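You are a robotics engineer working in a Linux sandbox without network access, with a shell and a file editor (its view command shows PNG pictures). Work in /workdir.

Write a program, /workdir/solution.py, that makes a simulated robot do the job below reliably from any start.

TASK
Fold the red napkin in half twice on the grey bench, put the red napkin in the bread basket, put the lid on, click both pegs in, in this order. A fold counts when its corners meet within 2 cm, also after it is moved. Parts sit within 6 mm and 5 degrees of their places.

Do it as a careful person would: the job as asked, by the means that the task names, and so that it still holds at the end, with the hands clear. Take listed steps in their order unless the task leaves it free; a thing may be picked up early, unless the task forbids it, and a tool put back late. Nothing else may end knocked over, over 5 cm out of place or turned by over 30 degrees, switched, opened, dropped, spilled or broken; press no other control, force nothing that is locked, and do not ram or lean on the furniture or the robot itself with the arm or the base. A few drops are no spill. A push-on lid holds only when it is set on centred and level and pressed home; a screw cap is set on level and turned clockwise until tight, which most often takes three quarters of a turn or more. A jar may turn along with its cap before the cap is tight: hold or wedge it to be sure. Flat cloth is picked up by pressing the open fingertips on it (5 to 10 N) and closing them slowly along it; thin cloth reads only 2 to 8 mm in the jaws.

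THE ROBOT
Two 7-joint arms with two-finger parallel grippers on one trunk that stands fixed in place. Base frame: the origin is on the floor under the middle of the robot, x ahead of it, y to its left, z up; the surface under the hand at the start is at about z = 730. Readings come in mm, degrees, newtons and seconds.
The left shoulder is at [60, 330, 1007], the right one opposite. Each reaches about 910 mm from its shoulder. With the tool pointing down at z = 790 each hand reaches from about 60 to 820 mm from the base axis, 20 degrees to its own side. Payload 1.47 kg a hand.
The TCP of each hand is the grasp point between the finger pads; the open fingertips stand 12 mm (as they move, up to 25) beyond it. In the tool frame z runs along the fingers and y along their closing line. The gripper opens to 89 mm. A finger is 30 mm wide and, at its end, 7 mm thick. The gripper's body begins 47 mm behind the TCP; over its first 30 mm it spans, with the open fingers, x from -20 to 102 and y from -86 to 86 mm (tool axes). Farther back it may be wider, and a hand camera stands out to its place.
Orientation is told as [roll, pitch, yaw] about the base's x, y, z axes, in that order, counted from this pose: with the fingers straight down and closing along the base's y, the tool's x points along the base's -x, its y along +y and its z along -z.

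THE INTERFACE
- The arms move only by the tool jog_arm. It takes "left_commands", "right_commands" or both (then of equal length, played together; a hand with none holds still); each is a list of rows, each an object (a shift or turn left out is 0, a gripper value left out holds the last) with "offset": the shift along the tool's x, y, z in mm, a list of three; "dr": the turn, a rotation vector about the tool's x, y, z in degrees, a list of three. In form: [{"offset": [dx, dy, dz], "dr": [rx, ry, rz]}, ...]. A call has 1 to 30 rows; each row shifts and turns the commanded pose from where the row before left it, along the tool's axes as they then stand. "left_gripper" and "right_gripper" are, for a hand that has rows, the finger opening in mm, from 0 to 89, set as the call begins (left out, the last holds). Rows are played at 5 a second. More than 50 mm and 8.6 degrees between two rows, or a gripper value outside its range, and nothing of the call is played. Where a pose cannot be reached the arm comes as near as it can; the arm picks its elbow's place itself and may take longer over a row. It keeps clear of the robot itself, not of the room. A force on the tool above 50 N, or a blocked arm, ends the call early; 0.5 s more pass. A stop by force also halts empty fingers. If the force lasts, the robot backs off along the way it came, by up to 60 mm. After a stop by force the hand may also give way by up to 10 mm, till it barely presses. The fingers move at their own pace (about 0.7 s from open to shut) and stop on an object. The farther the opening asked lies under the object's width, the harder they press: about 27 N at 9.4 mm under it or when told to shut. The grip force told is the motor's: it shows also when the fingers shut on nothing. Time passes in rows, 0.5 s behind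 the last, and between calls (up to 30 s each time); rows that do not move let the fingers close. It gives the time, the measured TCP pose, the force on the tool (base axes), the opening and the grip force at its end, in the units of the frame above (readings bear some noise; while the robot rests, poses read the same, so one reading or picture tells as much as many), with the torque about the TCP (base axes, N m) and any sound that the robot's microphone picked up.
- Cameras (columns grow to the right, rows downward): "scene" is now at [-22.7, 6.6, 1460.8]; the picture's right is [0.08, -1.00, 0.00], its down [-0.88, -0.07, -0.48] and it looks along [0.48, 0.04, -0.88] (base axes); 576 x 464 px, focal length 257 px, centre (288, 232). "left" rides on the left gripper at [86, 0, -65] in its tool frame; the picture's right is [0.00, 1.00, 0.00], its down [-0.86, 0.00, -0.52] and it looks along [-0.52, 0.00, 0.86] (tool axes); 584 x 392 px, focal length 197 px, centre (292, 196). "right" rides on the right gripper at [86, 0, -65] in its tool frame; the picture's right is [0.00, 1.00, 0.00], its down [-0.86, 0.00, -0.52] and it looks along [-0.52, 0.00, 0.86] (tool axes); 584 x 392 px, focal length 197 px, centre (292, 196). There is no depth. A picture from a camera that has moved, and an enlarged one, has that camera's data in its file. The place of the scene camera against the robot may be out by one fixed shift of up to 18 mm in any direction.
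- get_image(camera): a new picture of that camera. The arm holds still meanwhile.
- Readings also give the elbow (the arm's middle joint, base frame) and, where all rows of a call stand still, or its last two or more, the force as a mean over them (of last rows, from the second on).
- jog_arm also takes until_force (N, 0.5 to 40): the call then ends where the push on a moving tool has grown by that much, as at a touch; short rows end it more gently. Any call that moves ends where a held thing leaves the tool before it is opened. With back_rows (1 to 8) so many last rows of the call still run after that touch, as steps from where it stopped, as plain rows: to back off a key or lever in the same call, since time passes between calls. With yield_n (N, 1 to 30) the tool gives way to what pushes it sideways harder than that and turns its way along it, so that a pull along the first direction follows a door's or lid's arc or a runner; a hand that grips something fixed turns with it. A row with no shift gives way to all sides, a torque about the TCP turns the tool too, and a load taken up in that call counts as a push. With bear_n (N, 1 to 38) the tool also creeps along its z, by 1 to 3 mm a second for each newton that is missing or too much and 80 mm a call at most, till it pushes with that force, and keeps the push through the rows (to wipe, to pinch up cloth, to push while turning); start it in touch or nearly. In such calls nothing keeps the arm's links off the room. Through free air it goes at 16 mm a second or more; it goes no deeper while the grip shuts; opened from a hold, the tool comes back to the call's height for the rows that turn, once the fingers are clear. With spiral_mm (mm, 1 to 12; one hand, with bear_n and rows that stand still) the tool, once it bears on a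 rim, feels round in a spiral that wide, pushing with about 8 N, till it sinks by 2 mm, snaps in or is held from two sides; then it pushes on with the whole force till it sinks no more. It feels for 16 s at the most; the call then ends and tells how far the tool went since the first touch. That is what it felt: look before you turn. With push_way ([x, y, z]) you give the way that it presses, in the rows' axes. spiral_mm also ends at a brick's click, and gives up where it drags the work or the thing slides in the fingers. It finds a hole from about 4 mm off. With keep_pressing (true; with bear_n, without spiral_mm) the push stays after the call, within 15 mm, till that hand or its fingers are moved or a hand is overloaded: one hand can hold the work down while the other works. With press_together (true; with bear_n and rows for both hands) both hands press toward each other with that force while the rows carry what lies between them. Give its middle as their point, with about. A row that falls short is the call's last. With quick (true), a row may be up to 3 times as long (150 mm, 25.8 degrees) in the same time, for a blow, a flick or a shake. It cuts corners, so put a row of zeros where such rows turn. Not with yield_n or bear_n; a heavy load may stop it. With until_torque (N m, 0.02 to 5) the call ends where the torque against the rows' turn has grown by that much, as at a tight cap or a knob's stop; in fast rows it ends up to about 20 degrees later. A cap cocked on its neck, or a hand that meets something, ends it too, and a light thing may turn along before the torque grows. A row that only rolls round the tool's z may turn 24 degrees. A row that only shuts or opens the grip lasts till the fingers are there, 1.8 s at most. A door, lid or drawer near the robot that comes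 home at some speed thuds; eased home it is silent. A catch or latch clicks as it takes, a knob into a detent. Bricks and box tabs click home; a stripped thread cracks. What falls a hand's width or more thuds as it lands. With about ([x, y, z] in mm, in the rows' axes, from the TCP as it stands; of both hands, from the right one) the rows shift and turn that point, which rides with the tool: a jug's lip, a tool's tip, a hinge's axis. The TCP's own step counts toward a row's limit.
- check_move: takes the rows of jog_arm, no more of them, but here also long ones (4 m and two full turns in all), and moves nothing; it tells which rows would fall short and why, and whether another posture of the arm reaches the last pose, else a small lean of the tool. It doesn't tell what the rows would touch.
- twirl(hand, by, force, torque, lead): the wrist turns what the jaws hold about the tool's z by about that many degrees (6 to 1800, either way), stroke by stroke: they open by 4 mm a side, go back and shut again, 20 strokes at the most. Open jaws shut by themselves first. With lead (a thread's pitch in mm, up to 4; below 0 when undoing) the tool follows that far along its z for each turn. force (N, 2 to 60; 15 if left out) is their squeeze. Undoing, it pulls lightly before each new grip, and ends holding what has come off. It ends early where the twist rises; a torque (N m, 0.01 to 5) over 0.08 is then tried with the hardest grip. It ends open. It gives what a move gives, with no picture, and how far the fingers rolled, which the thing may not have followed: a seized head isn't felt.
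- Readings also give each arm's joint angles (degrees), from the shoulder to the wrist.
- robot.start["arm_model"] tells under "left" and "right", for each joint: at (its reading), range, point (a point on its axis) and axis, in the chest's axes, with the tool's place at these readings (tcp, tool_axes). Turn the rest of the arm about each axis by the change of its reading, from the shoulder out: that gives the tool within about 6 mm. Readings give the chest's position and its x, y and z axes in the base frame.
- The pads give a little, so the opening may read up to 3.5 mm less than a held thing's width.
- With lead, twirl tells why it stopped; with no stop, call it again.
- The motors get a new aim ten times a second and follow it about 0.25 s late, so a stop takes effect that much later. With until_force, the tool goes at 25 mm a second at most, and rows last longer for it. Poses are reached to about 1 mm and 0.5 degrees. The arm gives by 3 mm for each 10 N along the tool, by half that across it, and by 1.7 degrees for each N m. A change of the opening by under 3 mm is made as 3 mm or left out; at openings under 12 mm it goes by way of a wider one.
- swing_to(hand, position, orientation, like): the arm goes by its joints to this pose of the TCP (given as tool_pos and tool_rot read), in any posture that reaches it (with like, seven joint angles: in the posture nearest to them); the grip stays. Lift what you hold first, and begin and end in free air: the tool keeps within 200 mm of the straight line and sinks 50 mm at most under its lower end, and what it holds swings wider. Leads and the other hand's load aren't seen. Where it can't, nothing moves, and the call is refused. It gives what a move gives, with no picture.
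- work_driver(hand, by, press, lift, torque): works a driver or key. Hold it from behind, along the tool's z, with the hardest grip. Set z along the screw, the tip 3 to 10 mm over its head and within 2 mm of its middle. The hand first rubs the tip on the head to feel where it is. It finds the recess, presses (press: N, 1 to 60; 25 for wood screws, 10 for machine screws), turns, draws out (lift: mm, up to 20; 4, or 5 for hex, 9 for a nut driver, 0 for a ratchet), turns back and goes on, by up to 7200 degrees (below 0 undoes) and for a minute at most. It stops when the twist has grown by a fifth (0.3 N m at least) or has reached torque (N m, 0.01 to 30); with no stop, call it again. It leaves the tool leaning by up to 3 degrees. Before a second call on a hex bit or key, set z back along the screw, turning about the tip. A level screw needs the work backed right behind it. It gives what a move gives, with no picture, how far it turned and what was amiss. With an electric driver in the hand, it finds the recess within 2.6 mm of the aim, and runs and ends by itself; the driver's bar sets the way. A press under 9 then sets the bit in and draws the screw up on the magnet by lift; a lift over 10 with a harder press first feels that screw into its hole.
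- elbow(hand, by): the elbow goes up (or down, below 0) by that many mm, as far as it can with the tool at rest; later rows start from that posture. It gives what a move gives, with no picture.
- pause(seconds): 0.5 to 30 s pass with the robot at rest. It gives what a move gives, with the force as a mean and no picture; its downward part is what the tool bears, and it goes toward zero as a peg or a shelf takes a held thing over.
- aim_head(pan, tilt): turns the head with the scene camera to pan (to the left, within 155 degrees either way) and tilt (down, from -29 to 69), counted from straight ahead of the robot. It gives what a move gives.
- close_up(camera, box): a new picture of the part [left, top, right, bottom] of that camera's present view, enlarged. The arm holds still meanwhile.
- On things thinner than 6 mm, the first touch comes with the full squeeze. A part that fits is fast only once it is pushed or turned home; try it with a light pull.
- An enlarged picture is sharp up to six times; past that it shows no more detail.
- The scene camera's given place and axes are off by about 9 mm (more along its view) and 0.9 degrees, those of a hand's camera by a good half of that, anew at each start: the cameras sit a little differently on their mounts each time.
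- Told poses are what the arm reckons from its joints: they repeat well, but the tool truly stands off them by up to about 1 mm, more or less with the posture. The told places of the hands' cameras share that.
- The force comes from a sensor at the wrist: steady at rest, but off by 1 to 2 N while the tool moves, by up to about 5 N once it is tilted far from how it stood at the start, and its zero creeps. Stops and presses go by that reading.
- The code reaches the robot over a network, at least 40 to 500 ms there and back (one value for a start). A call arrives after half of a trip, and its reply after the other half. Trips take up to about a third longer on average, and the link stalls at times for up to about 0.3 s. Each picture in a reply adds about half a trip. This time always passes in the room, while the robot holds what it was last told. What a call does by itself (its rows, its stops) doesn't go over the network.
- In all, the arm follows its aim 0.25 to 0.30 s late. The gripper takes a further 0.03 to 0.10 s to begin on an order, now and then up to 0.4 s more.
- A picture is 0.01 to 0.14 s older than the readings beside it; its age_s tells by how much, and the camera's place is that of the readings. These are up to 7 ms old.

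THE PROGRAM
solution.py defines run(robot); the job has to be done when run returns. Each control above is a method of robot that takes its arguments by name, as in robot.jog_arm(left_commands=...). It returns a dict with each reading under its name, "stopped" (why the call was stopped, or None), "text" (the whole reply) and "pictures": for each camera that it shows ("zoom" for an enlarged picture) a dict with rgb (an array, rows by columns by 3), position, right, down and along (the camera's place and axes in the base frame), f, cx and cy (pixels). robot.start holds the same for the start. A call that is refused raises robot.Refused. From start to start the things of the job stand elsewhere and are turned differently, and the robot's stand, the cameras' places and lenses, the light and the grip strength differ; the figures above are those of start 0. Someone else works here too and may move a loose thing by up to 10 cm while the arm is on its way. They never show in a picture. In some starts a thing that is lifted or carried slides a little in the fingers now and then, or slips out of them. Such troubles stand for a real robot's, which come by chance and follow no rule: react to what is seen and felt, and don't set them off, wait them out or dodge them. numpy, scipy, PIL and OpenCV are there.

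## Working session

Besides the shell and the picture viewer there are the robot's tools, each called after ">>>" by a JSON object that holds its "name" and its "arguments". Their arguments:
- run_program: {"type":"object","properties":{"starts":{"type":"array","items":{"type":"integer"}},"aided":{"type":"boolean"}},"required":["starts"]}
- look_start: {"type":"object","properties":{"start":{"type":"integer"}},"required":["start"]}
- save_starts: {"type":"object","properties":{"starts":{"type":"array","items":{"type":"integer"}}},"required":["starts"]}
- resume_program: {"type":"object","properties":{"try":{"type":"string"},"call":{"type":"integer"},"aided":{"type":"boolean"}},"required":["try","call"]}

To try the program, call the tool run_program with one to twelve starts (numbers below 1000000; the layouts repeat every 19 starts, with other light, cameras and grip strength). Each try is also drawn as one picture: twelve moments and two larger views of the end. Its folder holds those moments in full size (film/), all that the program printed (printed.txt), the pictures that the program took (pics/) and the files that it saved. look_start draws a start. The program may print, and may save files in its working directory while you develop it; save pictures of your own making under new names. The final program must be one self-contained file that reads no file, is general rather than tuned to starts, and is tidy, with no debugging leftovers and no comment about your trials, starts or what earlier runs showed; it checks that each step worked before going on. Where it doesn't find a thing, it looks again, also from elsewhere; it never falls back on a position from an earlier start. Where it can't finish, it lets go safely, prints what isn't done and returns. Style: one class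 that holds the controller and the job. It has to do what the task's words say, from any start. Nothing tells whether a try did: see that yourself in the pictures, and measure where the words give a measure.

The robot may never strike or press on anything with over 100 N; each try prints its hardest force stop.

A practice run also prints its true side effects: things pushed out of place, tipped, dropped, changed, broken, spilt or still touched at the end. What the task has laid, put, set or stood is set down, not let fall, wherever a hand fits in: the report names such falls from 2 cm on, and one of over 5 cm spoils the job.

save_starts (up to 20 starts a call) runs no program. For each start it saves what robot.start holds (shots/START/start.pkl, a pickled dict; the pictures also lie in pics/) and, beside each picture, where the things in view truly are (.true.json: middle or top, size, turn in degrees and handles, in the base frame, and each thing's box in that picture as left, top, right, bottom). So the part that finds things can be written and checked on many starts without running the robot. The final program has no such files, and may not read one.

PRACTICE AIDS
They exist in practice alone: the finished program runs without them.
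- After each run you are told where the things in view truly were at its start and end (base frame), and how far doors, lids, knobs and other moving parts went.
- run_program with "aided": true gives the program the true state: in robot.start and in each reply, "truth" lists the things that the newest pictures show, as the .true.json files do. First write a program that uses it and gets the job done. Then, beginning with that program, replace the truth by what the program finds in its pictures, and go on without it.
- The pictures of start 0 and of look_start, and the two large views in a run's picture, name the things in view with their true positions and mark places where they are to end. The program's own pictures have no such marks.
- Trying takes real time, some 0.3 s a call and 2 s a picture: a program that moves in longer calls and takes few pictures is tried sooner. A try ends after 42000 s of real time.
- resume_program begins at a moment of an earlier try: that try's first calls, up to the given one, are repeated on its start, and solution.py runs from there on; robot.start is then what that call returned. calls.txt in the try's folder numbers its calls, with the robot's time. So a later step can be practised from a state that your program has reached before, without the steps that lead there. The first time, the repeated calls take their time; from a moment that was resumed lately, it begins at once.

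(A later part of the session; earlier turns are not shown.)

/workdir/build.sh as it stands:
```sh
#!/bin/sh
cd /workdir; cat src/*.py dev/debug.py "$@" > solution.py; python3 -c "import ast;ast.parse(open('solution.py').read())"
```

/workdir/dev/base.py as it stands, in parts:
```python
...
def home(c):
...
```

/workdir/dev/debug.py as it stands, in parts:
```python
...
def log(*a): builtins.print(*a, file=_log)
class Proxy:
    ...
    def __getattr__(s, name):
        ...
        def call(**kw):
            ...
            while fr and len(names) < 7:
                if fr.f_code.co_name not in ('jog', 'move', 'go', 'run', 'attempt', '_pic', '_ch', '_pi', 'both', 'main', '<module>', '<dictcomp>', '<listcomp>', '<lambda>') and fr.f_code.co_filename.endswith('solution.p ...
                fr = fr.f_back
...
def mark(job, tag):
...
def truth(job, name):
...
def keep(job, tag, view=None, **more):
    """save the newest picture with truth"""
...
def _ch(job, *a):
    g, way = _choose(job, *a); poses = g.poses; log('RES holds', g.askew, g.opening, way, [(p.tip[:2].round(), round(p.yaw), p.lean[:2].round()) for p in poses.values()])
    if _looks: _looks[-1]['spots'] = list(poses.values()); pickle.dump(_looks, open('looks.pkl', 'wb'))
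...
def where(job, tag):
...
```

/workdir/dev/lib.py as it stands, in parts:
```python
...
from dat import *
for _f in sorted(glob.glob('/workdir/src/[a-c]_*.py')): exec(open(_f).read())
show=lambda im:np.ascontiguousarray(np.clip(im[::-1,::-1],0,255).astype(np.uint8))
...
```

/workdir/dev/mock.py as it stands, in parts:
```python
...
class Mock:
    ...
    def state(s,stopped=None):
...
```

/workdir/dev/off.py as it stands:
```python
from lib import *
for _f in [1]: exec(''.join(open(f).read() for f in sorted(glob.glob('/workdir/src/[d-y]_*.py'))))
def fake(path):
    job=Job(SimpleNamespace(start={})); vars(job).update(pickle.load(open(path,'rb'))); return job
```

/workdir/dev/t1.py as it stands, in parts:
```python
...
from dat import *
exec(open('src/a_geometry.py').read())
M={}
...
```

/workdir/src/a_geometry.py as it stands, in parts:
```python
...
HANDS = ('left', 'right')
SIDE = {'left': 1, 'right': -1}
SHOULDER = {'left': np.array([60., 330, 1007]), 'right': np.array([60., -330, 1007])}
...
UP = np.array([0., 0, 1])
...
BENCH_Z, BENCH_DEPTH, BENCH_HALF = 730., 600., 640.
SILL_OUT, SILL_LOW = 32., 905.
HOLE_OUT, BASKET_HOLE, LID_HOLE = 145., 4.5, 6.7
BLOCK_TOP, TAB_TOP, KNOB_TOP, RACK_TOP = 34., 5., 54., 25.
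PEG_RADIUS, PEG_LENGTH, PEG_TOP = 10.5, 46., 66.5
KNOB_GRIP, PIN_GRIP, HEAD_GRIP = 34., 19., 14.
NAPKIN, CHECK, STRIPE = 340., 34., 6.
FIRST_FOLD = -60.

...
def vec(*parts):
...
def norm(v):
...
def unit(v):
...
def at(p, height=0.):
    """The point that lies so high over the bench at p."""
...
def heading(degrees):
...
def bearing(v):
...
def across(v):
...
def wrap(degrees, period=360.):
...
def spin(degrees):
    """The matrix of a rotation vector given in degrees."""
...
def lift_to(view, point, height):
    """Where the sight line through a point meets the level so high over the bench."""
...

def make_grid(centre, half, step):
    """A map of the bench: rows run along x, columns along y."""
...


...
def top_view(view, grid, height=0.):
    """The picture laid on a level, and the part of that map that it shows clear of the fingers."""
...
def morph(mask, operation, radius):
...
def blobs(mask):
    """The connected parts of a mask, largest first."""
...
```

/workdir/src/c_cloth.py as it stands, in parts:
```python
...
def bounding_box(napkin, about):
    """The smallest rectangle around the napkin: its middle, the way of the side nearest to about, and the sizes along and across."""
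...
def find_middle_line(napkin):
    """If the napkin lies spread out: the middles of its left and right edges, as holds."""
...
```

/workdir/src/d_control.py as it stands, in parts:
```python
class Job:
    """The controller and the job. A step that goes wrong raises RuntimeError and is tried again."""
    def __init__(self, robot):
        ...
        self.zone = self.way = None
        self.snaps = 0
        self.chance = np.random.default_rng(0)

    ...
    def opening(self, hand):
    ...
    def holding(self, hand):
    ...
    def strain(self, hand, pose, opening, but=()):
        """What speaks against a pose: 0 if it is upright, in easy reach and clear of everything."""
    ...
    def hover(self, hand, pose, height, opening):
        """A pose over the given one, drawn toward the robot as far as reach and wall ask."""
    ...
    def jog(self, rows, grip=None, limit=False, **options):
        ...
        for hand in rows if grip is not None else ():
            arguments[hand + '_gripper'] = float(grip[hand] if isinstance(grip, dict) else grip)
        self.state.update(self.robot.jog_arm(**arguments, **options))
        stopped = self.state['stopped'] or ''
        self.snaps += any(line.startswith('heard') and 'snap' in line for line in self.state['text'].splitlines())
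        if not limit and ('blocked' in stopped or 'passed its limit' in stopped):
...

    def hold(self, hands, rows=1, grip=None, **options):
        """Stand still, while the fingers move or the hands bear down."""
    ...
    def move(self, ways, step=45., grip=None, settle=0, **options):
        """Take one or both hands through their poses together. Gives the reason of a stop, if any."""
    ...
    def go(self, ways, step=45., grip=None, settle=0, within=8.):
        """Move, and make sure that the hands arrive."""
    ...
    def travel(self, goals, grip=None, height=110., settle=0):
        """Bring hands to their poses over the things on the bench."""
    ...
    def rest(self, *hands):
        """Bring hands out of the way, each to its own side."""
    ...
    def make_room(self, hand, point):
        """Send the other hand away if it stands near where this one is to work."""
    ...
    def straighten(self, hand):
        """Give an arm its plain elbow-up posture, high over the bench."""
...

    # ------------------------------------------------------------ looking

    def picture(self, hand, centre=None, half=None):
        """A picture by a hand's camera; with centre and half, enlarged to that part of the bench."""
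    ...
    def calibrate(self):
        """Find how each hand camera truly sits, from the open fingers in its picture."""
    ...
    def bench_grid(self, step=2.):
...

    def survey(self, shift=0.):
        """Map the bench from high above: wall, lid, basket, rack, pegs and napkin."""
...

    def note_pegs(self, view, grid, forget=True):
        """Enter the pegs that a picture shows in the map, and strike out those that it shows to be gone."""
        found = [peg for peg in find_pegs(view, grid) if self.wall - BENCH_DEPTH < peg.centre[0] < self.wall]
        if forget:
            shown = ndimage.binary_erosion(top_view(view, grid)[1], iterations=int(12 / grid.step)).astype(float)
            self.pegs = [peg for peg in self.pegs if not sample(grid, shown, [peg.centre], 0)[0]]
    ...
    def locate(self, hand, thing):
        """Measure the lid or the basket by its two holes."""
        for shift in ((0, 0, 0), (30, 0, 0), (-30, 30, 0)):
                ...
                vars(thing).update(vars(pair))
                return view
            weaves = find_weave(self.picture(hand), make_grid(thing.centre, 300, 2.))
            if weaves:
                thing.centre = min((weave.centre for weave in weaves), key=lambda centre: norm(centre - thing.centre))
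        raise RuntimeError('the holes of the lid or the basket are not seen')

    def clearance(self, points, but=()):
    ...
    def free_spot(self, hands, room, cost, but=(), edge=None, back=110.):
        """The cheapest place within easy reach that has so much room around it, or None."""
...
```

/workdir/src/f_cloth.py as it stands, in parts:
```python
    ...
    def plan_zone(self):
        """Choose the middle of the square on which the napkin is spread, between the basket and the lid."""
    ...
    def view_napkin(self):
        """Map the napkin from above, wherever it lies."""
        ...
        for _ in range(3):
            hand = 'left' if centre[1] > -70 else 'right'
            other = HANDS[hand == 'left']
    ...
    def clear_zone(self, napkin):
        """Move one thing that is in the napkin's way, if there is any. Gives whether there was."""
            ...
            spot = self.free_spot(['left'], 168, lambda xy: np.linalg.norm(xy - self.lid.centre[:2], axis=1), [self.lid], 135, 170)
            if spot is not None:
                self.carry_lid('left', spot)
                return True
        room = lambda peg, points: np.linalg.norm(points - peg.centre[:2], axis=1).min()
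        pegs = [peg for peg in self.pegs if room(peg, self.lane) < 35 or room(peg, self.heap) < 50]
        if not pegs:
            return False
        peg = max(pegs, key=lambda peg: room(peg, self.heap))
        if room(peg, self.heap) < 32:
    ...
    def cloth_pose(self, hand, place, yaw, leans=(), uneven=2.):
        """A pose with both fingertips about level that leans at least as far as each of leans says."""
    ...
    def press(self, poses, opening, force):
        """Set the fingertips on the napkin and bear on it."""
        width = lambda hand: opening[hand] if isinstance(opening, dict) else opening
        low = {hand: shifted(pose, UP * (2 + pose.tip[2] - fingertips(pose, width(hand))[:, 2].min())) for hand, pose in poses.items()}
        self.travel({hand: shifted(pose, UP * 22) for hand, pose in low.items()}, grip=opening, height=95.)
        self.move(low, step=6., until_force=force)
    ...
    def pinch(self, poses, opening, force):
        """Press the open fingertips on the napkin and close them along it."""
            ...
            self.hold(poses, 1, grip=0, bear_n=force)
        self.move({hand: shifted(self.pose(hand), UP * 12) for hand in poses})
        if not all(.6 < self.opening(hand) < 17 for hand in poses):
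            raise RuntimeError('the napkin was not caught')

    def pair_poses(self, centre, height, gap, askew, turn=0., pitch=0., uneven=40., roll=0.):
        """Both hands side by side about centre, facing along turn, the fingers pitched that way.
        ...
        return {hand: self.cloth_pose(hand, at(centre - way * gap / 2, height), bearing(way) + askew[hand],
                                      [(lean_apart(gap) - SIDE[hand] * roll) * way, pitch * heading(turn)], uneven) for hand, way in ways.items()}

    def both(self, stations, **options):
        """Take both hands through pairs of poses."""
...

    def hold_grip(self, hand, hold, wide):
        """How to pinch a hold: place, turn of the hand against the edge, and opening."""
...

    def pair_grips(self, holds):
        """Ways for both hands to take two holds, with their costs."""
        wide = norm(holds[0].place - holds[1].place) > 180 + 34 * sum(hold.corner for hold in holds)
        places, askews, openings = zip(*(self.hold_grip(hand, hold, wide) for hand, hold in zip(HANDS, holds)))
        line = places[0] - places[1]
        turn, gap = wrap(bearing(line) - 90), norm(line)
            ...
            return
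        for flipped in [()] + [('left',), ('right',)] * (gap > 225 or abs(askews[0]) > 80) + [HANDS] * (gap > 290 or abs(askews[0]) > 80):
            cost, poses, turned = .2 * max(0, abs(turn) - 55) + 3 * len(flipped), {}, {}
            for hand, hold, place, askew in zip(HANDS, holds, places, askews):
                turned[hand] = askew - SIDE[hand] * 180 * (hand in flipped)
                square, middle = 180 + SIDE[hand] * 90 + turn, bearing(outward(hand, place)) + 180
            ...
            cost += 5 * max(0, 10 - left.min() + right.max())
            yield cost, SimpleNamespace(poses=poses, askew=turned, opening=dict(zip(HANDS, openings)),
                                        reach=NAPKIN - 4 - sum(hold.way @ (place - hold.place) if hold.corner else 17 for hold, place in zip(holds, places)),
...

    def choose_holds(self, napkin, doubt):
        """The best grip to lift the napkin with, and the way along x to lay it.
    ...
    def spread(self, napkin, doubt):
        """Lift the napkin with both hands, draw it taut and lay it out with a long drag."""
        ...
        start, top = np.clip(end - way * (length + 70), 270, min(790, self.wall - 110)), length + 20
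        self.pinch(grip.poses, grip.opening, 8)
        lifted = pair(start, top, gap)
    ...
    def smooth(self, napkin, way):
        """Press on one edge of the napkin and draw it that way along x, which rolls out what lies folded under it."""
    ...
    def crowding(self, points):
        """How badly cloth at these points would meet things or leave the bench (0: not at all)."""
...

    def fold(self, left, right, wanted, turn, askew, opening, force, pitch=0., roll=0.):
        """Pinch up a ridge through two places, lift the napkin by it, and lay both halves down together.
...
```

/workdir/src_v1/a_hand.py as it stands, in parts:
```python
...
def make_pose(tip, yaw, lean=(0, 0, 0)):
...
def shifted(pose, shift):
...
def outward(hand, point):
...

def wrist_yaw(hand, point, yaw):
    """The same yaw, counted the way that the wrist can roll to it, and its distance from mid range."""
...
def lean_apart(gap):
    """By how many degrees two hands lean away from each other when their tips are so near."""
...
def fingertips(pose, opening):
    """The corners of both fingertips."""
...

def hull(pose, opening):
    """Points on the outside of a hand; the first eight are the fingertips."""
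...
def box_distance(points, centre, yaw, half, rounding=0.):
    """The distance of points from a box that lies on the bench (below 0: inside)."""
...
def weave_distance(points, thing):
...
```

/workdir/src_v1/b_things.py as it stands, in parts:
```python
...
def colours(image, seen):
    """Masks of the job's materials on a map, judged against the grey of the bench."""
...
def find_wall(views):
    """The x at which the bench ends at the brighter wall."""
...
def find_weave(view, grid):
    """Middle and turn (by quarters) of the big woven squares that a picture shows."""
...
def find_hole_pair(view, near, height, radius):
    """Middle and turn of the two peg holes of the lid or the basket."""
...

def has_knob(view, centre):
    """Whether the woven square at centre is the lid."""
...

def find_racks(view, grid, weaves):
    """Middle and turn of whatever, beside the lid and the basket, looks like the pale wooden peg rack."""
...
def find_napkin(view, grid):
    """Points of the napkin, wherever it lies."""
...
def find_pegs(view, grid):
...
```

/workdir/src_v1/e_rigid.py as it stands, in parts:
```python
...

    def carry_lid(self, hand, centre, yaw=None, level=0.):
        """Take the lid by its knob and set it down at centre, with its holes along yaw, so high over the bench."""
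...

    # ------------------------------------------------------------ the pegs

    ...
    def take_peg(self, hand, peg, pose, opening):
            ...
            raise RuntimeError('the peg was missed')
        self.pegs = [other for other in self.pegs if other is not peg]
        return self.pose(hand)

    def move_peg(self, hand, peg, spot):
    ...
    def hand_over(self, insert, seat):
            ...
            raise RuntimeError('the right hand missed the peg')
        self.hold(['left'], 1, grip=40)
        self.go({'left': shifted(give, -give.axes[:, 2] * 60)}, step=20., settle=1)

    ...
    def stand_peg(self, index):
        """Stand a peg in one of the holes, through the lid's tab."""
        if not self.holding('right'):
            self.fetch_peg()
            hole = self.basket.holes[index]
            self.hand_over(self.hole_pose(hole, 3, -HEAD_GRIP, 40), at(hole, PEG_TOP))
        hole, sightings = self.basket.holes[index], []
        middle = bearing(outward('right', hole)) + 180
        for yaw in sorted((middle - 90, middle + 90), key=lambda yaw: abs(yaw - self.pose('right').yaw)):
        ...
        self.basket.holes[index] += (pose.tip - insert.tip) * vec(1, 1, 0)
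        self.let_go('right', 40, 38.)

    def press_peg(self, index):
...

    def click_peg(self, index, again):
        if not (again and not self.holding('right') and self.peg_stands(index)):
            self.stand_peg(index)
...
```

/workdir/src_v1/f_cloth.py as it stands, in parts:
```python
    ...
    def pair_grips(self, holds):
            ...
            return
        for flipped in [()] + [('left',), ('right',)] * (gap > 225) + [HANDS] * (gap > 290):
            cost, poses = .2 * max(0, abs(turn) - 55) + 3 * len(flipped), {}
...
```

View /workdir/view/m.png

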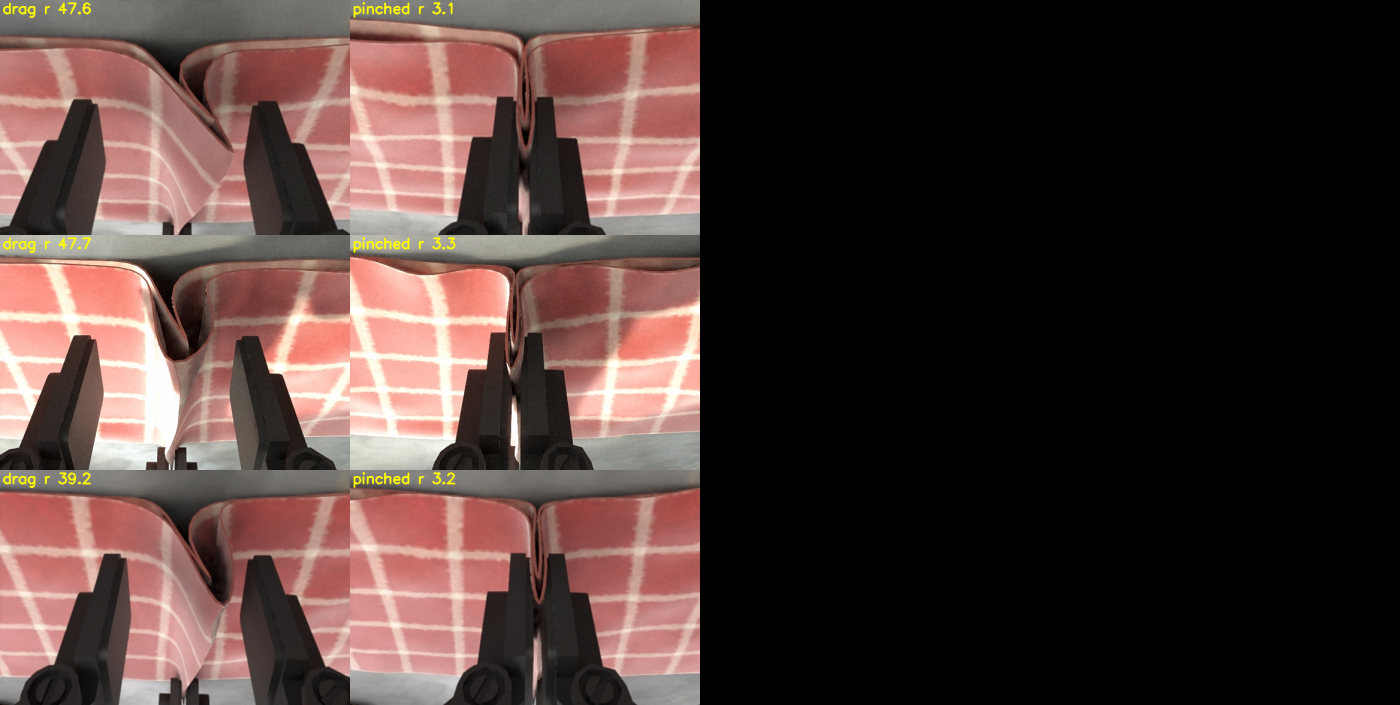

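```bash
cd /workdir; cp -r src src_v2; python3 - <<'EOF'
import re
def sub(path, old, new, count=1):
    s = open(path).read(); assert s.count(old) >= 1, (path, old[:60]); open(path, 'w').write(s.replace(old, new, count))
def cut(path, start, end, new):
    s = open(path).read(); i = s.index(start); j = s.index(end, i) if end else len(s); open(path, 'w').write(s[:i] + new + s[j:])
sub('src/a_geometry.py', 'FIRST_FOLD = -60.', 'FIRST_FOLD, RIDGE = 60., 47.')
f = 'src/f_cloth.py'
cut(f, '    def hold_grip(self', '    def pair_grips', '')
cut(f, '        wide = norm(holds[0].place', '        line = places[0]', '''        places = [hold.place if hold.inward is None else hold.place + 20 * hold.corner * hold.way + 10 * hold.inward for hold in holds]
''')
sub(f, " * (gap > 225 or abs(askews[0]) > 80) + [HANDS] * (gap > 290 or abs(askews[0]) > 80):", " * (gap > 225) + [HANDS] * (gap > 290):")
sub(f, "for hand, hold, place, askew in zip(HANDS, holds, places, askews):\n                turned[hand] = askew - SIDE[hand] * 180 * (hand in flipped)", "for hand, hold, place in zip(HANDS, holds, places):\n                turned[hand] = -SIDE[hand] * 180 * (hand in flipped)")
cut(f, "            yield cost, SimpleNamespace(poses=poses", "    def choose_holds", '''            spare = sum(20 if hold.corner else 17 for hold in holds)
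            yield cost, SimpleNamespace(poses=poses, askew=turned, reach=NAPKIN - 4 - spare, edge=holds[0].inward is not None)

''')
sub(f, "self.pinch(grip.poses, grip.opening, 8)", "self.pinch(grip.poses, 50, 8)")
sub(f, "pitch=0., uneven=40., roll=0.):", "pitch=0., uneven=40.):")
sub(f, "[(lean_apart(gap) - SIDE[hand] * roll) * way,", "[lean_apart(gap) * way,")
sub(f, """        width = lambda hand: opening[hand] if isinstance(opening, dict) else opening
        low = {hand: shifted(pose, UP * (2 + pose.tip[2] - fingertips(pose, width(hand))[:, 2].min())) for hand, pose in poses.items()}
""", """        low = {hand: skimming(pose, opening, 2) for hand, pose in poses.items()}
""")
sub(f, """        self.move({hand: shifted(self.pose(hand), UP * 12) for hand in poses})
""", """        self.taken.update(poses)
        self.move({hand: shifted(self.pose(hand), UP * 12) for hand in poses})
""")
cut(f, "    def fold(self, left, right", None, '''    def lay_fold(self, poses, wanted, turn, askew, pitch):
        """Lift the napkin by the ridge that both hands hold, and lay both halves down together.

        The fold leads, against the way turn, and the napkin's middle ends near the place wanted.
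        """
        def laid(goal, along, height, share=1.):
            return self.pair_poses(goal - along * heading(turn), height, gap, askew, turn, pitch * share)

        def cost(goal):
            stations = laid(goal, -140, 170, .4), laid(goal, -5, 45), laid(goal, end, low), laid(goal, 95, low, .7)
            return (.1 * norm(goal - wanted) + self.crowding(goal + swept)
                    + sum(self.strain(hand, pose, wide) for poses in stations for hand, pose in poses.items()))

        left, right = (at(poses[hand].tip) for hand in HANDS)
        gap, centre, first = norm(left - right), (left + right) / 2, wrap(bearing(left - right) - 90)
        wide, hang, end = 44 - pitch / 3.5, (NAPKIN - RIDGE) / 2, 88 - RIDGE / 2
        low = max(10, 7 + max(BENCH_Z - hull(pose, wide)[:, 2].min() for pose in laid(wanted, end, 0).values()))
        swept = np.array([u * heading(turn) + v * (gap / 2 + 25) * heading(turn + 90)
                          for u in range(-90, 140, 20) for v in np.linspace(-1, 1, 15)])
        goal = min((wanted + vec(x, y, 0) for x in range(-100, 61, 20) for y in range(-60, 61, 20)), key=cost)
        start = goal + 140 * heading(turn)
        stations = [self.pair_poses(centre + share * (start - centre), hang + 34, gap, askew, first + share * (turn - first))
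                    for share in (0, .33, .67, 1)]
        self.heap = goal[None, :2]
        self.both([{hand: shifted(pose, UP * 100) for hand, pose in poses.items()}] + stations, step=25., settle=4)
        self.hanging()
        path = (-135, hang + 14, .4), (-85, hang - 16, .7), (end - 70, 45), (end - 25, max(30, low)), (end, low)
        self.both([laid(goal, *step) for step in path], step=25.)
        self.hold(HANDS, 1, grip=wide)
        self.both([laid(goal, 95, low, .7), laid(goal, 105, 80, .3)], step=20.)

    def hanging(self):
        if min(self.opening(hand) for hand in HANDS) < .6:
            raise RuntimeError('the napkin slipped out')

    def ridge_poses(self, left, right, askew):
        """Both hands closing across the line through two places on the bench."""
        return self.pair_poses((left + right) / 2, 0, norm(left - right), askew, wrap(bearing(left - right) - 90), uneven=2.)

    def fold_once(self, middles):
        """Pinch up the middle line of the spread napkin and fold it there."""
        askew = {'left': -180, 'right': 0}
        poses = self.ridge_poses(*(middles[hand].place + 20 * middles[hand].way for hand in HANDS), askew)
        self.pinch(poses, RIDGE, 8)
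        self.lay_fold(poses, self.zone + vec(10, 0, 0), FIRST_FOLD, askew, 0)

    def fold_again(self, napkin):
        """Fold the halved napkin across its middle.

        A pinch takes both layers only where they are joined. So the right hand pinches the fold and draws
        it aside, which raises a ridge in both layers, and the left hand closes on the open end of that ridge.
        """
        centre, way, _ = bounding_box(napkin, FIRST_FOLD)
        u, v = (napkin.outline - centre[:2]) @ way[:2], (napkin.outline - centre[:2]) @ across(way)[:2]
        fold, rim = (np.median(u[(abs(v) < 40) & (side * u > 0)]) for side in (-1, 1))
        askew = dict.fromkeys(HANDS, 0)
        poses = self.ridge_poses(centre + (rim - 27) * way, centre + (fold + 22) * way, askew)
        self.make_room('right', poses['right'].tip)
        self.pinch({'right': poses['right']}, RIDGE, 12)
        low = {'left': skimming(poses['left'], 0, 14), 'right': shifted(poses['right'], UP * 15)}
        self.travel({'left': shifted(low['left'], UP * 20)}, grip=RIDGE)
        self.both([low, {hand: shifted(pose, -38 * way) for hand, pose in low.items()}], step=10., settle=1)
        self.hold(['left'], 1, grip=0)
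        poses = {hand: shifted(pose, -38 * way) for hand, pose in poses.items()}
        self.taken.update(poses)
        self.lay_fold(poses, self.zone + vec(85, 0, 0), 0, askew, 40)

    # ------------------------------------------------------------ into the basket, and out of it

    def put_napkin(self, napkin):
        """Scoop up the closed corner of the twice folded napkin, and draw it over a corner of the basket into it."""
        centre, way, sizes = bounding_box(napkin, 0)
        out = -unit(way + across(way))
        place = centre - (sizes[0] / 2 - 4) * way - (sizes[1] / 2 - 4) * across(way) - 27 * out
        basket, options = self.basket.centre, []
        for entry in (heading(self.basket.yaw + turn) for turn in (45, 135, 225, 315)):
            toward = bearing(basket - 215 * entry - place)
            bends = wrap(toward - bearing(out)), wrap(bearing(entry) - toward)
            for flip in (0, 180):
                pick = self.cloth_pose('right', place, bearing(out) + flip)
                aim = lambda along, height, entry=entry, yaw=pick.yaw + sum(bends): self.aim('right', at(basket + along * entry, height), yaw, 89)
                cost = abs(bends[0]) + abs(bends[1]) + 400 * (abs(aim(0, 0).yaw - pick.yaw - sum(bends)) > 1)
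                cost += self.strain('right', shifted(pick, UP * 3), 89) + sum(self.strain('right', aim(*step), 30, [self.basket]) for step in ((-215, 105), (105, 25)))
                options.append((cost, pick, aim))
        _, pick, aim = min(options, key=lambda option: option[0])
        self.make_room('right', place)
        self.pinch({'right': pick}, 89, 8)
        self.go({'right': [shifted(pick, UP * 40 + 15 * out), aim(-215, 105), aim(-60, 90)]}, step=22.)
        self.heap = basket[None, :2]
        self.go({'right': [aim(60, 45), aim(108, 25), aim(95, 10)]}, step=18.)
        self.let_go('right', 50, 90.)

    def fetch_napkin(self, napkin):
        """Bring a napkin that lies in or on the basket back to the bench."""
        inner = napkin.grid.xy[morph(napkin.mask, cv2.MORPH_ERODE, 12 / napkin.grid.step)][::7]
        depth = box_distance(inner, self.basket.centre, self.basket.yaw, (BASKET_INNER, BASKET_INNER))
        place = at(inner[np.argmax(np.minimum(abs(depth + 10), 70) - 20 * (depth > 0) + .02 * inner[:, 1])])
        inside = weave_distance(place, self.basket) < 0
        poses = [self.cloth_pose('right', at(place, 4 * inside), self.basket.yaw + turn) for turn in (0, 90, 180, 270)]
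        pose = min(poses, key=lambda pose: self.strain('right', shifted(pose, UP * 3), 50, [self.basket] * int(inside))
                   + .1 * wrist_yaw('right', place, pose.yaw)[1])
        self.make_room('right', self.zone + vec(0, 60, 0))
        self.pinch({'right': pose}, 50, 8)
        self.taken['right'] = self.cloth_pose('right', self.zone, pose.yaw)
        stations = [self.hover('right', pose, 150, 0), self.aim('right', at(self.zone + vec(100, -40, 0), 330), pose.yaw),
                    self.aim('right', at(self.zone + vec(60, 0, 0), 200), pose.yaw), self.aim('right', at(self.zone - vec(70, 0, 0), 18), pose.yaw)]
        self.heap = self.zone[None, :2]
        self.go({'right': stations}, step=30., within=25.)
        self.let_go('right', 60, 90.)
''')
sub('src/a_geometry.py', "HOLE_OUT, BASKET_HOLE, LID_HOLE = 145., 4.5, 6.7", "HOLE_OUT, BASKET_HOLE, LID_HOLE, BASKET_INNER = 145., 4.5, 6.7, 110.")
sub('src/a_hand.py', "def hull(pose, opening):", '''def skimming(pose, opening, gap):
    """The pose raised till its lowest fingertip is so far over the level of its tip."""
    return shifted(pose, UP * (gap + pose.tip[2] - fingertips(pose, opening)[:, 2].min()))


def hull(pose, opening):''')
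d = 'src/d_control.py'
sub(d, "        self.snaps = 0\n", "        self.folds = self.passes = self.snaps = 0\n        self.taken = {}\n")
sub(d, "            arguments[hand + '_gripper'] = float(grip[hand] if isinstance(grip, dict) else grip)\n", """            arguments[hand + '_gripper'] = float(grip[hand] if isinstance(grip, dict) else grip)
            if arguments[hand + '_gripper'] > self.opening(hand):
                self.taken.pop(hand, None)
""")
sub(d, "    # ------------------------------------------------------------ looking", '''    def ease_arms(self):
        """Straighten an arm whose joints have wandered far from the plain posture."""
        for hand in HANDS:
            joints = self.state[hand + '_joint angles']
            if max(abs(joints[k]) for k in (0, 2, 4)) > 70 or joints[5] < 0:
                self.make_room(hand, vec(380, SIDE[hand] * 330, 0))
                self.straighten(hand)

    # ------------------------------------------------------------ looking''')
EOF
grep -n "straighten" src/*.py; cat dev/r4.py; cat dev/looks.py dev/tags.py; ls dev
```

```text
src/d_control.py:173:    def straighten(self, hand):
src/d_control.py:188:                self.straighten(hand)
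def main(job):
    restore(job, '../028_start26/state_d.pkl')
    for k in (0, 1):
        for n in range(3):
            try:
                job.click_peg(k, n > 0); mark(job, 'h%d' % k); log(job.peg_stands(k), job.peg_stands(1 - k)); break
            except RuntimeError as e:
                log('RETRY', e); job.rest(*HANDS); job.pegs = []
                for y in (400, 100): job.note_pegs(job.look('left', at((560, y)), 400, 480), job.bench_grid(), False)
    job.rest(*HANDS)
import sys; sys.path.insert(0,'/workdir/dev')
from cv import *
def load(d):
    try: L=pickle.load(open(d+'/looks.pkl','rb'))
    except FileNotFoundError: return []
    for e in L: e['view'].rgb=cv2.imdecode(e['view'].rgb,1)[:,:,::-1].copy()
    return L
def pic(e,tag,half=235,s=.55):
    c=e['truth']['centre'] if e['truth'] else e['zone']; g=make_grid(c,half,1.2); nap=map_napkin(e['view'],g)
    return draw(e['view'],g,nap,e['truth'],tag+' '+e['tag'],e.get('spots'),s)
if __name__=='__main__':
    run=sys.argv[1]; ims=[]; cols=int(sys.argv[2]); s=float(sys.argv[3])
    for st in sys.argv[4:]:
        L=load(f'runs/{run}_start{st}'); L=[e for k,e in enumerate(L) if e['tag'][0]=='p' and (k+1==len(L) or L[k+1]['tag']!=e['tag'])]
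        row=[pic(e,st,s=s) for e in L][:cols]; ims+=row+[np.zeros((4,4,3),np.uint8)]*(cols-len(row))
    sheet(ims,cols)
# tags.py RUN COLS SCALE HALF tag,tag starts...
import sys; sys.path.insert(0,'/workdir/dev')
from looks import *
run=sys.argv[1]; cols=int(sys.argv[2]); s=float(sys.argv[3]); half=float(sys.argv[4]); tags=sys.argv[5].split(','); ims=[]
for d in sorted(glob.glob(f'runs/{run}_*')):
    st=d.split('start')[-1]
    if sys.argv[6:] and st not in sys.argv[6:]: continue
    for e in load(d):
        if e['tag'] in tags: ims.append(pic(e,st,half,s))
sheet(ims,cols)
base.py
cal.py
cal2.py
cv.py
dat.py
debug.py
e1.py
e10.py
e11.py
e12.py
e13.py
e14.py
e15.py
e16.py
e17.py
e18.py
e19.py
e2.py
e20.py
e3.py
e4.py
e5.py
e6.py
e7.py
e8.py
e9.py
joints.py
k1.py
k2.py
k3.py
k4.py
k5.py
kb.py
lib.py
looks.py
mock.py
mounts.pkl
off.py
r1.py
r2.py
r3.py
r4.py
r5.py
rect.py
s1.py
sheet.py
sill.py
t1.py
t10.py
t11.py
t12.py
t13.py
t2.py
t3.py
t4.py
t5.py
t6.py
t7.py
t8.py
t9.py
tags.py
tipsheet.py
variant
```

```bash
cd /workdir; cat > dev/ed.py <<'EOF'
def sub(path, old, new, count=1):
    s = open(path).read(); assert s.count(old) >= 1, (path, old[:60]); open(path, 'w').write(s.replace(old, new, count))
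def cut(path, start, end, new):
    s = open(path).read(); i = s.index(start); j = s.index(end, i) if end else len(s); open(path, 'w').write(s[:i] + new + s[j:])
G, H, B, C, D, E, F, J = ['/workdir/src/' + n + '.py' for n in 'a_geometry a_hand b_things c_cloth d_control e_rigid f_cloth g_job'.split()]
EOF
python3 - <<'EOF'
import sys; sys.path.insert(0, '/workdir/dev')
from ed import *
cut(B, 'def has_knob(', 'def find_racks', '''def find_knob(view, near, reach):
    """The middle of the lid's knob, if it shows within reach of a point."""
    grid = make_grid(near, reach + 110, 1.5)
    look = colours(*top_view(view, grid, KNOB_MIDDLE))
    weave = ndimage.gaussian_filter(look.straw.astype(float), 5 / grid.step) > .3
    inner = ndimage.distance_transform_edt(ndimage.binary_fill_holes(weave)) * grid.step > 60
    knobs = blobs(morph(look.wood & inner & (np.linalg.norm(grid.xy - near[:2], axis=-1) < reach), cv2.MORPH_OPEN, 7 / grid.step))
    return at(grid.xy[knobs[0]].mean(0), KNOB_MIDDLE) if knobs else None


''')
sub(G, "BLOCK_TOP, TAB_TOP, KNOB_TOP, RACK_TOP = 34., 5., 54., 25.", "BLOCK_TOP, TAB_TOP, KNOB_MIDDLE, RACK_TOP = 34., 5., 44., 25.")
sub(G, "def make_grid(", '''def meeting_point(views, points):
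    """Where the sight lines of some views, each through its point, come nearest to each other."""
    rays = [unit(point - view.place) for view, point in zip(views, points)]
    planes = [np.eye(3) - np.outer(ray, ray) for ray in rays]
    return np.linalg.solve(sum(planes), sum(plane @ view.place for plane, view in zip(planes, views)))


def make_grid(''')
cut(D, "    def survey(self, shift=0.):", "    def note_pegs", '''    def survey(self, shift):
        """Map the bench from high above: wall, lid, basket, rack, pegs and napkin."""
        high = lambda hand, y: make_pose((440 + shift, y + shift, 1130), 180 + SIDE[hand] * 90)
        self.travel({'left': high('left', 540), 'right': high('right', -480)}, settle=2)
        views = [self.picture(hand) for hand in HANDS]
        self.travel({'left': high('left', 130)}, settle=2)
        views.append(self.picture('left'))
        self.wall = self.wall or find_wall(views)
        if self.wall is None:
            raise RuntimeError('the far edge of the bench is not seen')
        grid = self.bench_grid()
        self.note_weaves(views, grid)
        racks = [(view, rack) for view in views for rack in find_racks(view, grid, (self.lid, self.basket))]
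        if racks and not self.rack:
            self.rack = min(racks, key=lambda pair: norm(at(pair[0].place) - pair[1].centre))[1]
        self.pegs = []
        for view in views:
            self.note_pegs(view, grid, forget=False)
        self.heap = max((find_napkin(view, grid) for view in views), key=len)

    def note_weaves(self, views, grid):
        """Enter the lid and the basket in the map. A basket that no longer shows by itself is under the lid."""
        sightings = [(view, weave) for view in views for weave in find_weave(view, grid)]
        sightings.sort(key=lambda pair: (not pair[1].whole, norm(at(pair[0].place) - pair[1].centre)))
        found = {}
        for view, weave in sightings:
            if all(norm(weave.centre - other.centre) > 150 for other in found.values()):
                weave.knob = find_knob(view, weave.centre, 150)
                found.setdefault('basket' if weave.knob is None else 'lid', weave)
        if 'lid' not in found or not ('basket' in found or self.stowed):
            raise RuntimeError('the lid or the basket is not seen')
        level = TAB_TOP if 'basket' in found else BLOCK_TOP + TAB_TOP
        self.lid = SimpleNamespace(**vars(found['lid']), half=129., level=level, hole=LID_HOLE, holes=[])
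        if 'basket' in found:
            self.basket = SimpleNamespace(**vars(found['basket']), half=123., level=BLOCK_TOP, hole=BASKET_HOLE, holes=[])
            self.locate('right', self.basket)
            self.locate(hand_for(self.lid.centre), self.lid)

''')
sub(D, "        found = [peg for peg in find_pegs(view, grid) if self.wall - BENCH_DEPTH < peg.centre[0] < self.wall]\n",
"""        found = [peg for peg in find_pegs(view, grid) if self.wall - BENCH_DEPTH < peg.centre[0] < self.wall
                 and all(norm(lift_to(view, peg.centre, PEG_TOP - 6) - at(hole, PEG_TOP - 6)) > 20 for hole in self.seats)]
""")
sub(D, '"""Measure the lid or the basket by its two holes."""', '"""Measure the lid or the basket by its two holes. Gives whether they are seen."""')
sub(D, "                return view\n", "                return True\n")
sub(D, "        raise RuntimeError('the holes of the lid or the basket are not seen')\n", "        return False\n")
sub(D, "        self.folds = self.passes = self.snaps = 0\n        self.taken = {}\n", """        self.seats = []
        self.folds = self.passes = self.snaps = self.mishaps = 0
        self.fresh = self.stowed = self.peg_ready = False
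        self.lost = True
        self.taken = {}
""")
sub(H, "def wrist_yaw(", '''def hand_for(point):
    return 'left' if point[1] > -70 else 'right'


def wrist_yaw(''')
sub(F, "hand = 'left' if centre[1] > -70 else 'right'", "hand = hand_for(centre)")
sub(F, "            if spot is not None:\n", "            if spot is not None:\n                self.measure_lid('left')\n")

cut(E, "    def carry_lid(", "    # ------------------------------------------------------------ the pegs", '''    def take_knob(self, hand, pose, opening):
        """Come down on the lid's knob and close on it. Gives the pose at which it was taken."""
        self.go({hand: shifted(pose, UP * 22)}, grip=opening)
        if self.move({hand: pose}, step=6., until_force=8):
            raise RuntimeError('the fingers landed on the knob')
        self.hold([hand], 1, grip=0)
        if not 12 < self.opening(hand) < 36:
            raise RuntimeError('the knob was missed')
        self.taken[hand] = self.pose(hand)
        return self.pose(hand)

    def carry_lid(self, hand, centre, yaw=None, level=0.):
        """Take the lid by its knob and set it down at centre, with its holes along yaw, so high over the bench."""
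        lid = self.lid
        yaw = lid.yaw if yaw is None else yaw
        options = [(wrist_yaw(hand, lid.centre, lid.yaw + 90 + a), wrist_yaw(hand, centre, yaw + 90 + b))
                   for a in (0, 180) for b in (0, 180)]
        (pick_yaw, _), (put_yaw, _) = min(options, key=lambda o: max(o[0][1], o[1][1], 110) + .3 * abs(o[0][0] - o[1][0]))
        pick = self.aim(hand, at(lid.centre, KNOB_GRIP), pick_yaw, 50)
        self.travel({hand: shifted(pick, UP * 75)}, grip=50, settle=1)
        pair = find_hole_pair(self.picture(hand), lid.centre, TAB_TOP, LID_HOLE)
        if not pair or norm(pair.centre - lid.centre) > 8:
            raise RuntimeError('the lid is no longer where it was')
        held = self.take_knob(hand, shifted(pick, pair.centre - lid.centre), 50)
        put = make_pose(at(centre, held.tip[2] - BENCH_Z + level), put_yaw, spin(UP * (put_yaw - pick_yaw)) @ held.lean)
        self.make_room(hand, centre)
        self.go({hand: shifted(held, UP * 75)}, step=20.)
        self.go({hand: make_pose(at(centre, KNOB_GRIP + 75), put.yaw, put.lean)}, step=30.)
        if self.opening(hand) < 12:
            raise RuntimeError('the lid slipped out')
        if self.set_down(hand, put, early=26.) > 7 and level:
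            raise RuntimeError('the lid does not sink onto the basket')
        lid.centre, lid.yaw, lid.level = at(centre), yaw, level + TAB_TOP
        self.let_go(hand, 50)

    def lid_spot(self):
        """A place for the lid that both hands reach."""
        near = (self.basket.centre[:2] + vec(0, 330) + vec(self.wall - 380, 0)) / 2
        for room in (175, 160, 145):
            spot = self.free_spot(HANDS, room, lambda xy: np.linalg.norm(xy - near, axis=1), [self.lid], 140, 180)
            if spot is not None:
                return spot
        raise RuntimeError('there is no room to set the lid down')

    def measure_lid(self, hand):
        """Measure the lid. One that lies askew on something is set down flat instead."""
        if self.locate(hand, self.lid):
            return
        views = [self.look(hand, at(self.lid.centre + vec(x, 0, 0), 50), 260, 330) for x in (-110, 20)]
        knobs = [find_knob(view, self.lid.centre, 170) for view in views]
        if any(knob is None for knob in knobs):
            raise RuntimeError("the lid's knob is not seen")
        knob, spot = meeting_point(views, knobs), self.lid_spot()
        pick = self.aim(hand, knob + UP * (KNOB_GRIP - KNOB_MIDDLE), bearing(outward(hand, knob)) + 180, 64)
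        self.travel({hand: shifted(pick, UP * 50)}, grip=64)
        held = self.take_knob(hand, pick, 64)
        self.taken[hand] = make_pose(at(spot, KNOB_GRIP), held.yaw, held.lean)
        self.make_room(hand, spot)
        raise RuntimeError('the lid lies askew')

''')
sub(E, """        self.pegs = [other for other in self.pegs if other is not peg]
        return self.pose(hand)""", """        self.pegs = [other for other in self.pegs if other is not peg]
        self.taken[hand] = self.pose(hand)
        return self.pose(hand)""")
sub(E, """        self.hold(['left'], 1, grip=40)
""", """        self.taken['right'] = make_pose(at(place + vec(0, -60, 0), 24), take.yaw, take.lean)
        self.peg_ready = True
        self.hold(['left'], 1, grip=40)
""")
sub(E, """        if not self.holding('right'):
            self.fetch_peg()
            hole = self.basket.holes[index]
            self.hand_over(self.hole_pose(hole, 3, -HEAD_GRIP, 40), at(hole, PEG_TOP))
        hole, sightings = self.basket.holes[index], []
""", """        hole, sightings = self.seats[index], []
        if not self.holding('right'):
            self.fetch_peg()
            self.hand_over(self.hole_pose(hole, 3, -HEAD_GRIP, 40), at(hole, PEG_TOP))
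""")
sub(E, "self.basket.holes[index]", "self.seats[index]", 99)
sub(E, "        self.let_go('right', 40, 38.)\n", "        self.peg_ready = False\n        self.let_go('right', 40, 38.)\n")
cut(E, "\n    def click_peg(", None, '')
open(J, 'w').write('''
    # ------------------------------------------------------------ the job

    def advance_napkin(self):
        """Look at the napkin and do what it needs next. Gives whether it lies folded in the basket."""
        self.ease_arms()
        napkin, folds, self.folds = self.view_napkin(), self.folds, 0
        if weave_distance(self.heap, self.basket).min() < -12:
            self.stowed = folds == 3 and self.neat('stowed', napkin)
            if not self.stowed:
                self.fetch_napkin(napkin)
        elif folds == 2 and self.neat('quarter', napkin):
            self.locate('right', self.basket)
            self.folds = 2
            self.put_napkin(napkin)
            self.folds = 3
        elif folds == 1 and self.neat('half', napkin):
            self.folds = 1
            self.fold_again(napkin)
            self.folds = 2
        elif not self.clear_zone(napkin):
            middles, fresh, self.fresh = find_middle_line(napkin), self.fresh, False
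            if middles:
                self.fold_once(middles)
                self.folds, self.passes, self.way = 1, 0, None
            elif fresh and napkin.area > .6 * NAPKIN ** 2:
                self.smooth(napkin, -self.way)
            else:
                self.passes += 1
                self.spread(napkin, 20 * (self.passes > 4))
                self.fresh = True
        return self.stowed

    def put_lid(self):
        """Bring the lid onto the basket, by way of a place that both hands reach. Gives whether it is seated."""
        self.heap = self.lane = np.zeros((0, 2))
        self.ease_arms()
        if self.lid.level > TAB_TOP:
            self.measure_lid('right')
            self.basket.centre, self.basket.yaw = self.lid.centre, self.lid.yaw
            self.seats = [at(hole, BLOCK_TOP) for hole in self.lid.holes]
            return True
        if norm((self.lid.centre - SHOULDER['right'])[:2]) > 690:
            self.measure_lid('left')
            self.carry_lid('left', self.lid_spot(), self.basket.yaw)
        else:
            if not self.locate('right', self.basket):
                raise RuntimeError("the basket's holes are not seen")
            self.measure_lid('right')
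            self.carry_lid('right', self.basket.centre, self.basket.yaw, BLOCK_TOP)
        return False

    def click_peg(self, index):
        """Stand a peg in a hole, unless one stands there, and click it home."""
        self.ease_arms()
        if not (self.mishaps and not self.holding('right') and self.peg_stands(index)):
            self.stand_peg(index)
        self.press_peg(index)
        return True

    def put_back(self, hands):
        """Set down what these hands hold, where they took it, and open them."""
        homes = {hand: self.taken[hand] for hand in hands if hand in self.taken and self.opening(hand) > .6}
        self.taken = {hand: pose for hand, pose in self.taken.items() if hand not in hands}
        if homes:
            self.travel({hand: shifted(pose, UP * 24) for hand, pose in homes.items()}, height=130.)
            self.move({hand: shifted(pose, UP * 1) for hand, pose in homes.items()}, step=5., until_force=4)
        self.hold(hands, 1, grip={hand: min(max(self.opening(hand) + 18, 40), 89) for hand in hands})
        self.go({hand: self.hover(hand, self.pose(hand), 60, 60) for hand in hands}, step=25., within=40.)

    def recover(self):
        """Empty the hands, but for a peg that is ready for its hole, and map the bench anew."""
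        self.peg_ready = self.peg_ready and self.holding('right')
        if self.mount:
            self.put_back(HANDS[:1] if self.peg_ready else HANDS)
            self.rest(*HANDS)
            self.ease_arms()
        else:
            self.calibrate()
            for hand in HANDS:
                self.straighten(hand)
        self.survey((0, -50, 40)[self.mishaps % 3])
        if not self.stowed:
            self.plan_zone()
        self.lost = False

    def work(self, step, rounds):
        """Repeat a step till it says that its part is done, and recover from what goes wrong. Gives whether it is."""
        self.mishaps = 0
        for _ in range(rounds):
            try:
                if self.lost:
                    self.recover()
                if step():
                    return True
            except (RuntimeError, self.robot.Refused) as trouble:
                print('Trying again:', trouble)
                self.lost, self.mishaps = True, self.mishaps + 1
        return False

    def run(self):
        parts = [('fold the napkin twice and put it in the basket', self.advance_napkin, 90), ('put the lid on', self.put_lid, 14),
                 ('click the first peg in', lambda: self.click_peg(0), 8), ('click the second peg in', lambda: self.click_peg(1), 8)]
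        while parts and self.work(*parts[0][1:]):
            parts.pop(0)
        try:
            if parts:
                self.put_back(HANDS)
            self.rest(*HANDS)
        except (RuntimeError, self.robot.Refused) as trouble:
            print('The hands are not drawn back:', trouble)
        print('Not done: ' + '; '.join(part[0] for part in parts) if parts else 'The job is done.')


def run(robot):
    Job(robot).run()
''')
EOF
cat > dev/m1.py <<'EOF'
T0 = time.time()
def print(*a): log('RES PRINT', *a); builtins.print(*a)
class Enough(Exception): pass
def pairs(job):
    t = truth(job, 'red napkin')
    if not t: return None
    return spatial.distance.squareform(spatial.distance.pdist(np.array(t[0]['own_corners'])))
def neat(job, kind, nap):
    hand = hand_for(nap.centre); whole = job._view
    if kind == 'stowed':
        job.locate('right', job.basket); hand = 'right'; whole = job.look('right', at(job.basket.centre, 8), 170, 400)
    near = job.picture(hand, nap.centre, 195 if kind == 'half' else 135)
    keep(job, kind, near, basket=job.basket); mark(job, kind + str(job.robot.n)); D = pairs(job)
    if D is None: log('RES NO TRUTH'); return True
    e = np.sort(D, 1)[:, 1].max() if kind == 'half' else D.max()
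    log('RES ===', kind, int(e))
    return e < {'half': 16, 'quarter': 26, 'stowed': 20}[kind]
Job.neat = neat
_view_napkin = Job.view_napkin
def _vn(job):
    if time.time() - T0 > LIMIT * 60 and job.folds == 0: raise Enough()
    nap = _view_napkin(job); keep(job, 'p%d' % job.passes + 's' * (not job.fresh) if not job.folds else 'f%d' % job.folds); return nap
Job.view_napkin = _vn
_hanging = Job.hanging
def _hg(job): where(job, 'hanging'); _hanging(job)
Job.hanging = _hg
_work = Job.work
def _wk(job, *a):
    ok = _work(job, *a); mark(job, 'part%d' % job.robot.n); log('RES part', ok, 'min', round((time.time() - T0) / 60)); return ok
Job.work = _wk
LIMIT = 45
def main(job): job.run()
EOF
sed -i "s/'_pic', '_ch', '_pi',/'_pic', '_ch', '_pi', '_vn', '_hg', '_wk', 'work',/; s/g.askew, g.opening, way/g.askew, way/" dev/debug.py
./build.sh dev/m1.py; cat dev/mock.py dev/t13.py | head -120
```

```text
import sys; sys.path.insert(0,'/workdir/dev')
from off import *
class Mock:
    Refused=ValueError
    def __init__(s,job):
        s.job=job; s.p={h:job.rest_pose(h) for h in HANDS}; s.o={h:50. for h in HANDS}; s.worst={}; s.rows=0
    def state(s,stopped=None):
        d=dict(stopped=stopped,text='')
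        for h,p in s.p.items():
            d[h+'_tool_pos']=p.tip-TIP*p.axes[:,2]; d[h+'_tool_rot']=Rotation.from_matrix(p.axes@TOOL_DOWN.T).as_euler('xyz',degrees=True)
            d[h+'_joint angles']=[0]*6+[SIDE[h]*(p.yaw-bearing(outward(h,p.tip))-180)]; d[h+'_opening']=max(s.o[h],2.5); d[h+'_finger_force']=20; d[h+'_ft_force']=[0,0,8]
        return d
    def note(s,k,v,p):
        if v>s.worst.get(k,(-1e9,))[0]: s.worst[k]=(round(float(v)),p.tip.round().tolist(),round(p.yaw),p.lean[:2].round().tolist())
    def jog_arm(s,**kw):
        for h in HANDS:
            s.o[h]=kw.get(h+'_gripper',s.o[h])
        n=max(len(kw.get(h+'_commands',[])) for h in HANDS); s.rows+=n
        for i in range(n):
            for h in HANDS:
                if h+'_commands' not in kw: continue
                r=kw[h+'_commands'][i]; p=s.p[h]; dr=r.get('dr',[0,0,0])
                assert norm(r['offset'])<=50 and (norm(dr)<=8.6),(r,)
                tcp=p.tip-TIP*p.axes[:,2]+p.axes@r['offset']; A=p.axes@spin(dr); y,l=yaw_and_lean(A)
                p=s.p[h]=make_pose(tcp+TIP*A[:,2],p.yaw+wrap(y-p.yaw),l)
                s.note('over',overreach(h,p),p); s.note('cramp',cramp(h,p),p); s.note('wall',s.job.wall_overlap(p,s.o[h]),p); s.note('roll',abs(p.yaw-bearing(outward(h,p.tip))-180),p)
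                P=hull(p,s.o[h]); low=P[P[:,2]<BENCH_Z+56]
                if len(low): s.note('hit',-s.job.clearance(low,s.job.pegs+getattr(s,'but',[])).min(),p)
            s.note('hands',-spatial.distance.cdist(*(hull(s.p[h],s.o[h]) for h in HANDS)).min(),s.p['left'])
        return s.state()
    def report(s):
        lim=dict(over=2,cramp=15,wall=3,roll=165,hit=-6,hands=-15)
        out={k:v for k,v in s.worst.items() if v[0]>lim[k]}; s.worst={}; return out
def mock(path):
    job=fake(path); job.robot=Mock(job); job.state=job.robot.state(); return job
def square(centre,yaw,a,b):
    w=heading(yaw); P=[centre+i*a/2*w+j*b/2*across(w) for i,j in((1,1),(-1,1),(-1,-1),(1,-1))]
    return SimpleNamespace(outline=np.array(P)[:,:2],centre=centre)
import sys; sys.path.insert(0,'/workdir/dev')
import os
from mock import *
import looks
for st in (22,30,32,33,34,35,36,37):
    L=looks.load(f'runs/049_start{st}'); f=sorted(glob.glob(f'runs/049_start{st}/state_n*.pkl'),key=os.path.getmtime)[-1]
    for var in ('perp','par','diag'):
        for e in L[-6:-1:2]:
            job=mock(f); job.variant=var; nap=map_napkin(e['view'],make_grid(e['truth']['centre'],(290,250),1.2))
            job.spread(nap,0); r=job.robot.report()
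            if r: print(st,var,e['tag'],r)
            job.smooth(nap,-job.way)
    job=mock(f); z=job.zone
    job.fold_once({h:make_hold(z+vec(0,SIDE[h]*170,0),vec(0,-SIDE[h],0)) for h in HANDS}); print(st,'f1',job.robot.report()); job.rest(*HANDS)
    for pitch in (40,55):
        job.robot.report(); job.fold_again(square(z+vec(25,15,0),-60,177,349),pitch); print(st,'f2',job.robot.report()); job.rest(*HANDS)
    for kind in 'ABCD':
        job.robot.report(); job.robot.but=[job.basket]; job.put_napkin(square(z+vec(90,0,0),0,177,177),kind); r=job.robot.report(); job.rest(*HANDS)
        if r: print(st,kind,r)
```

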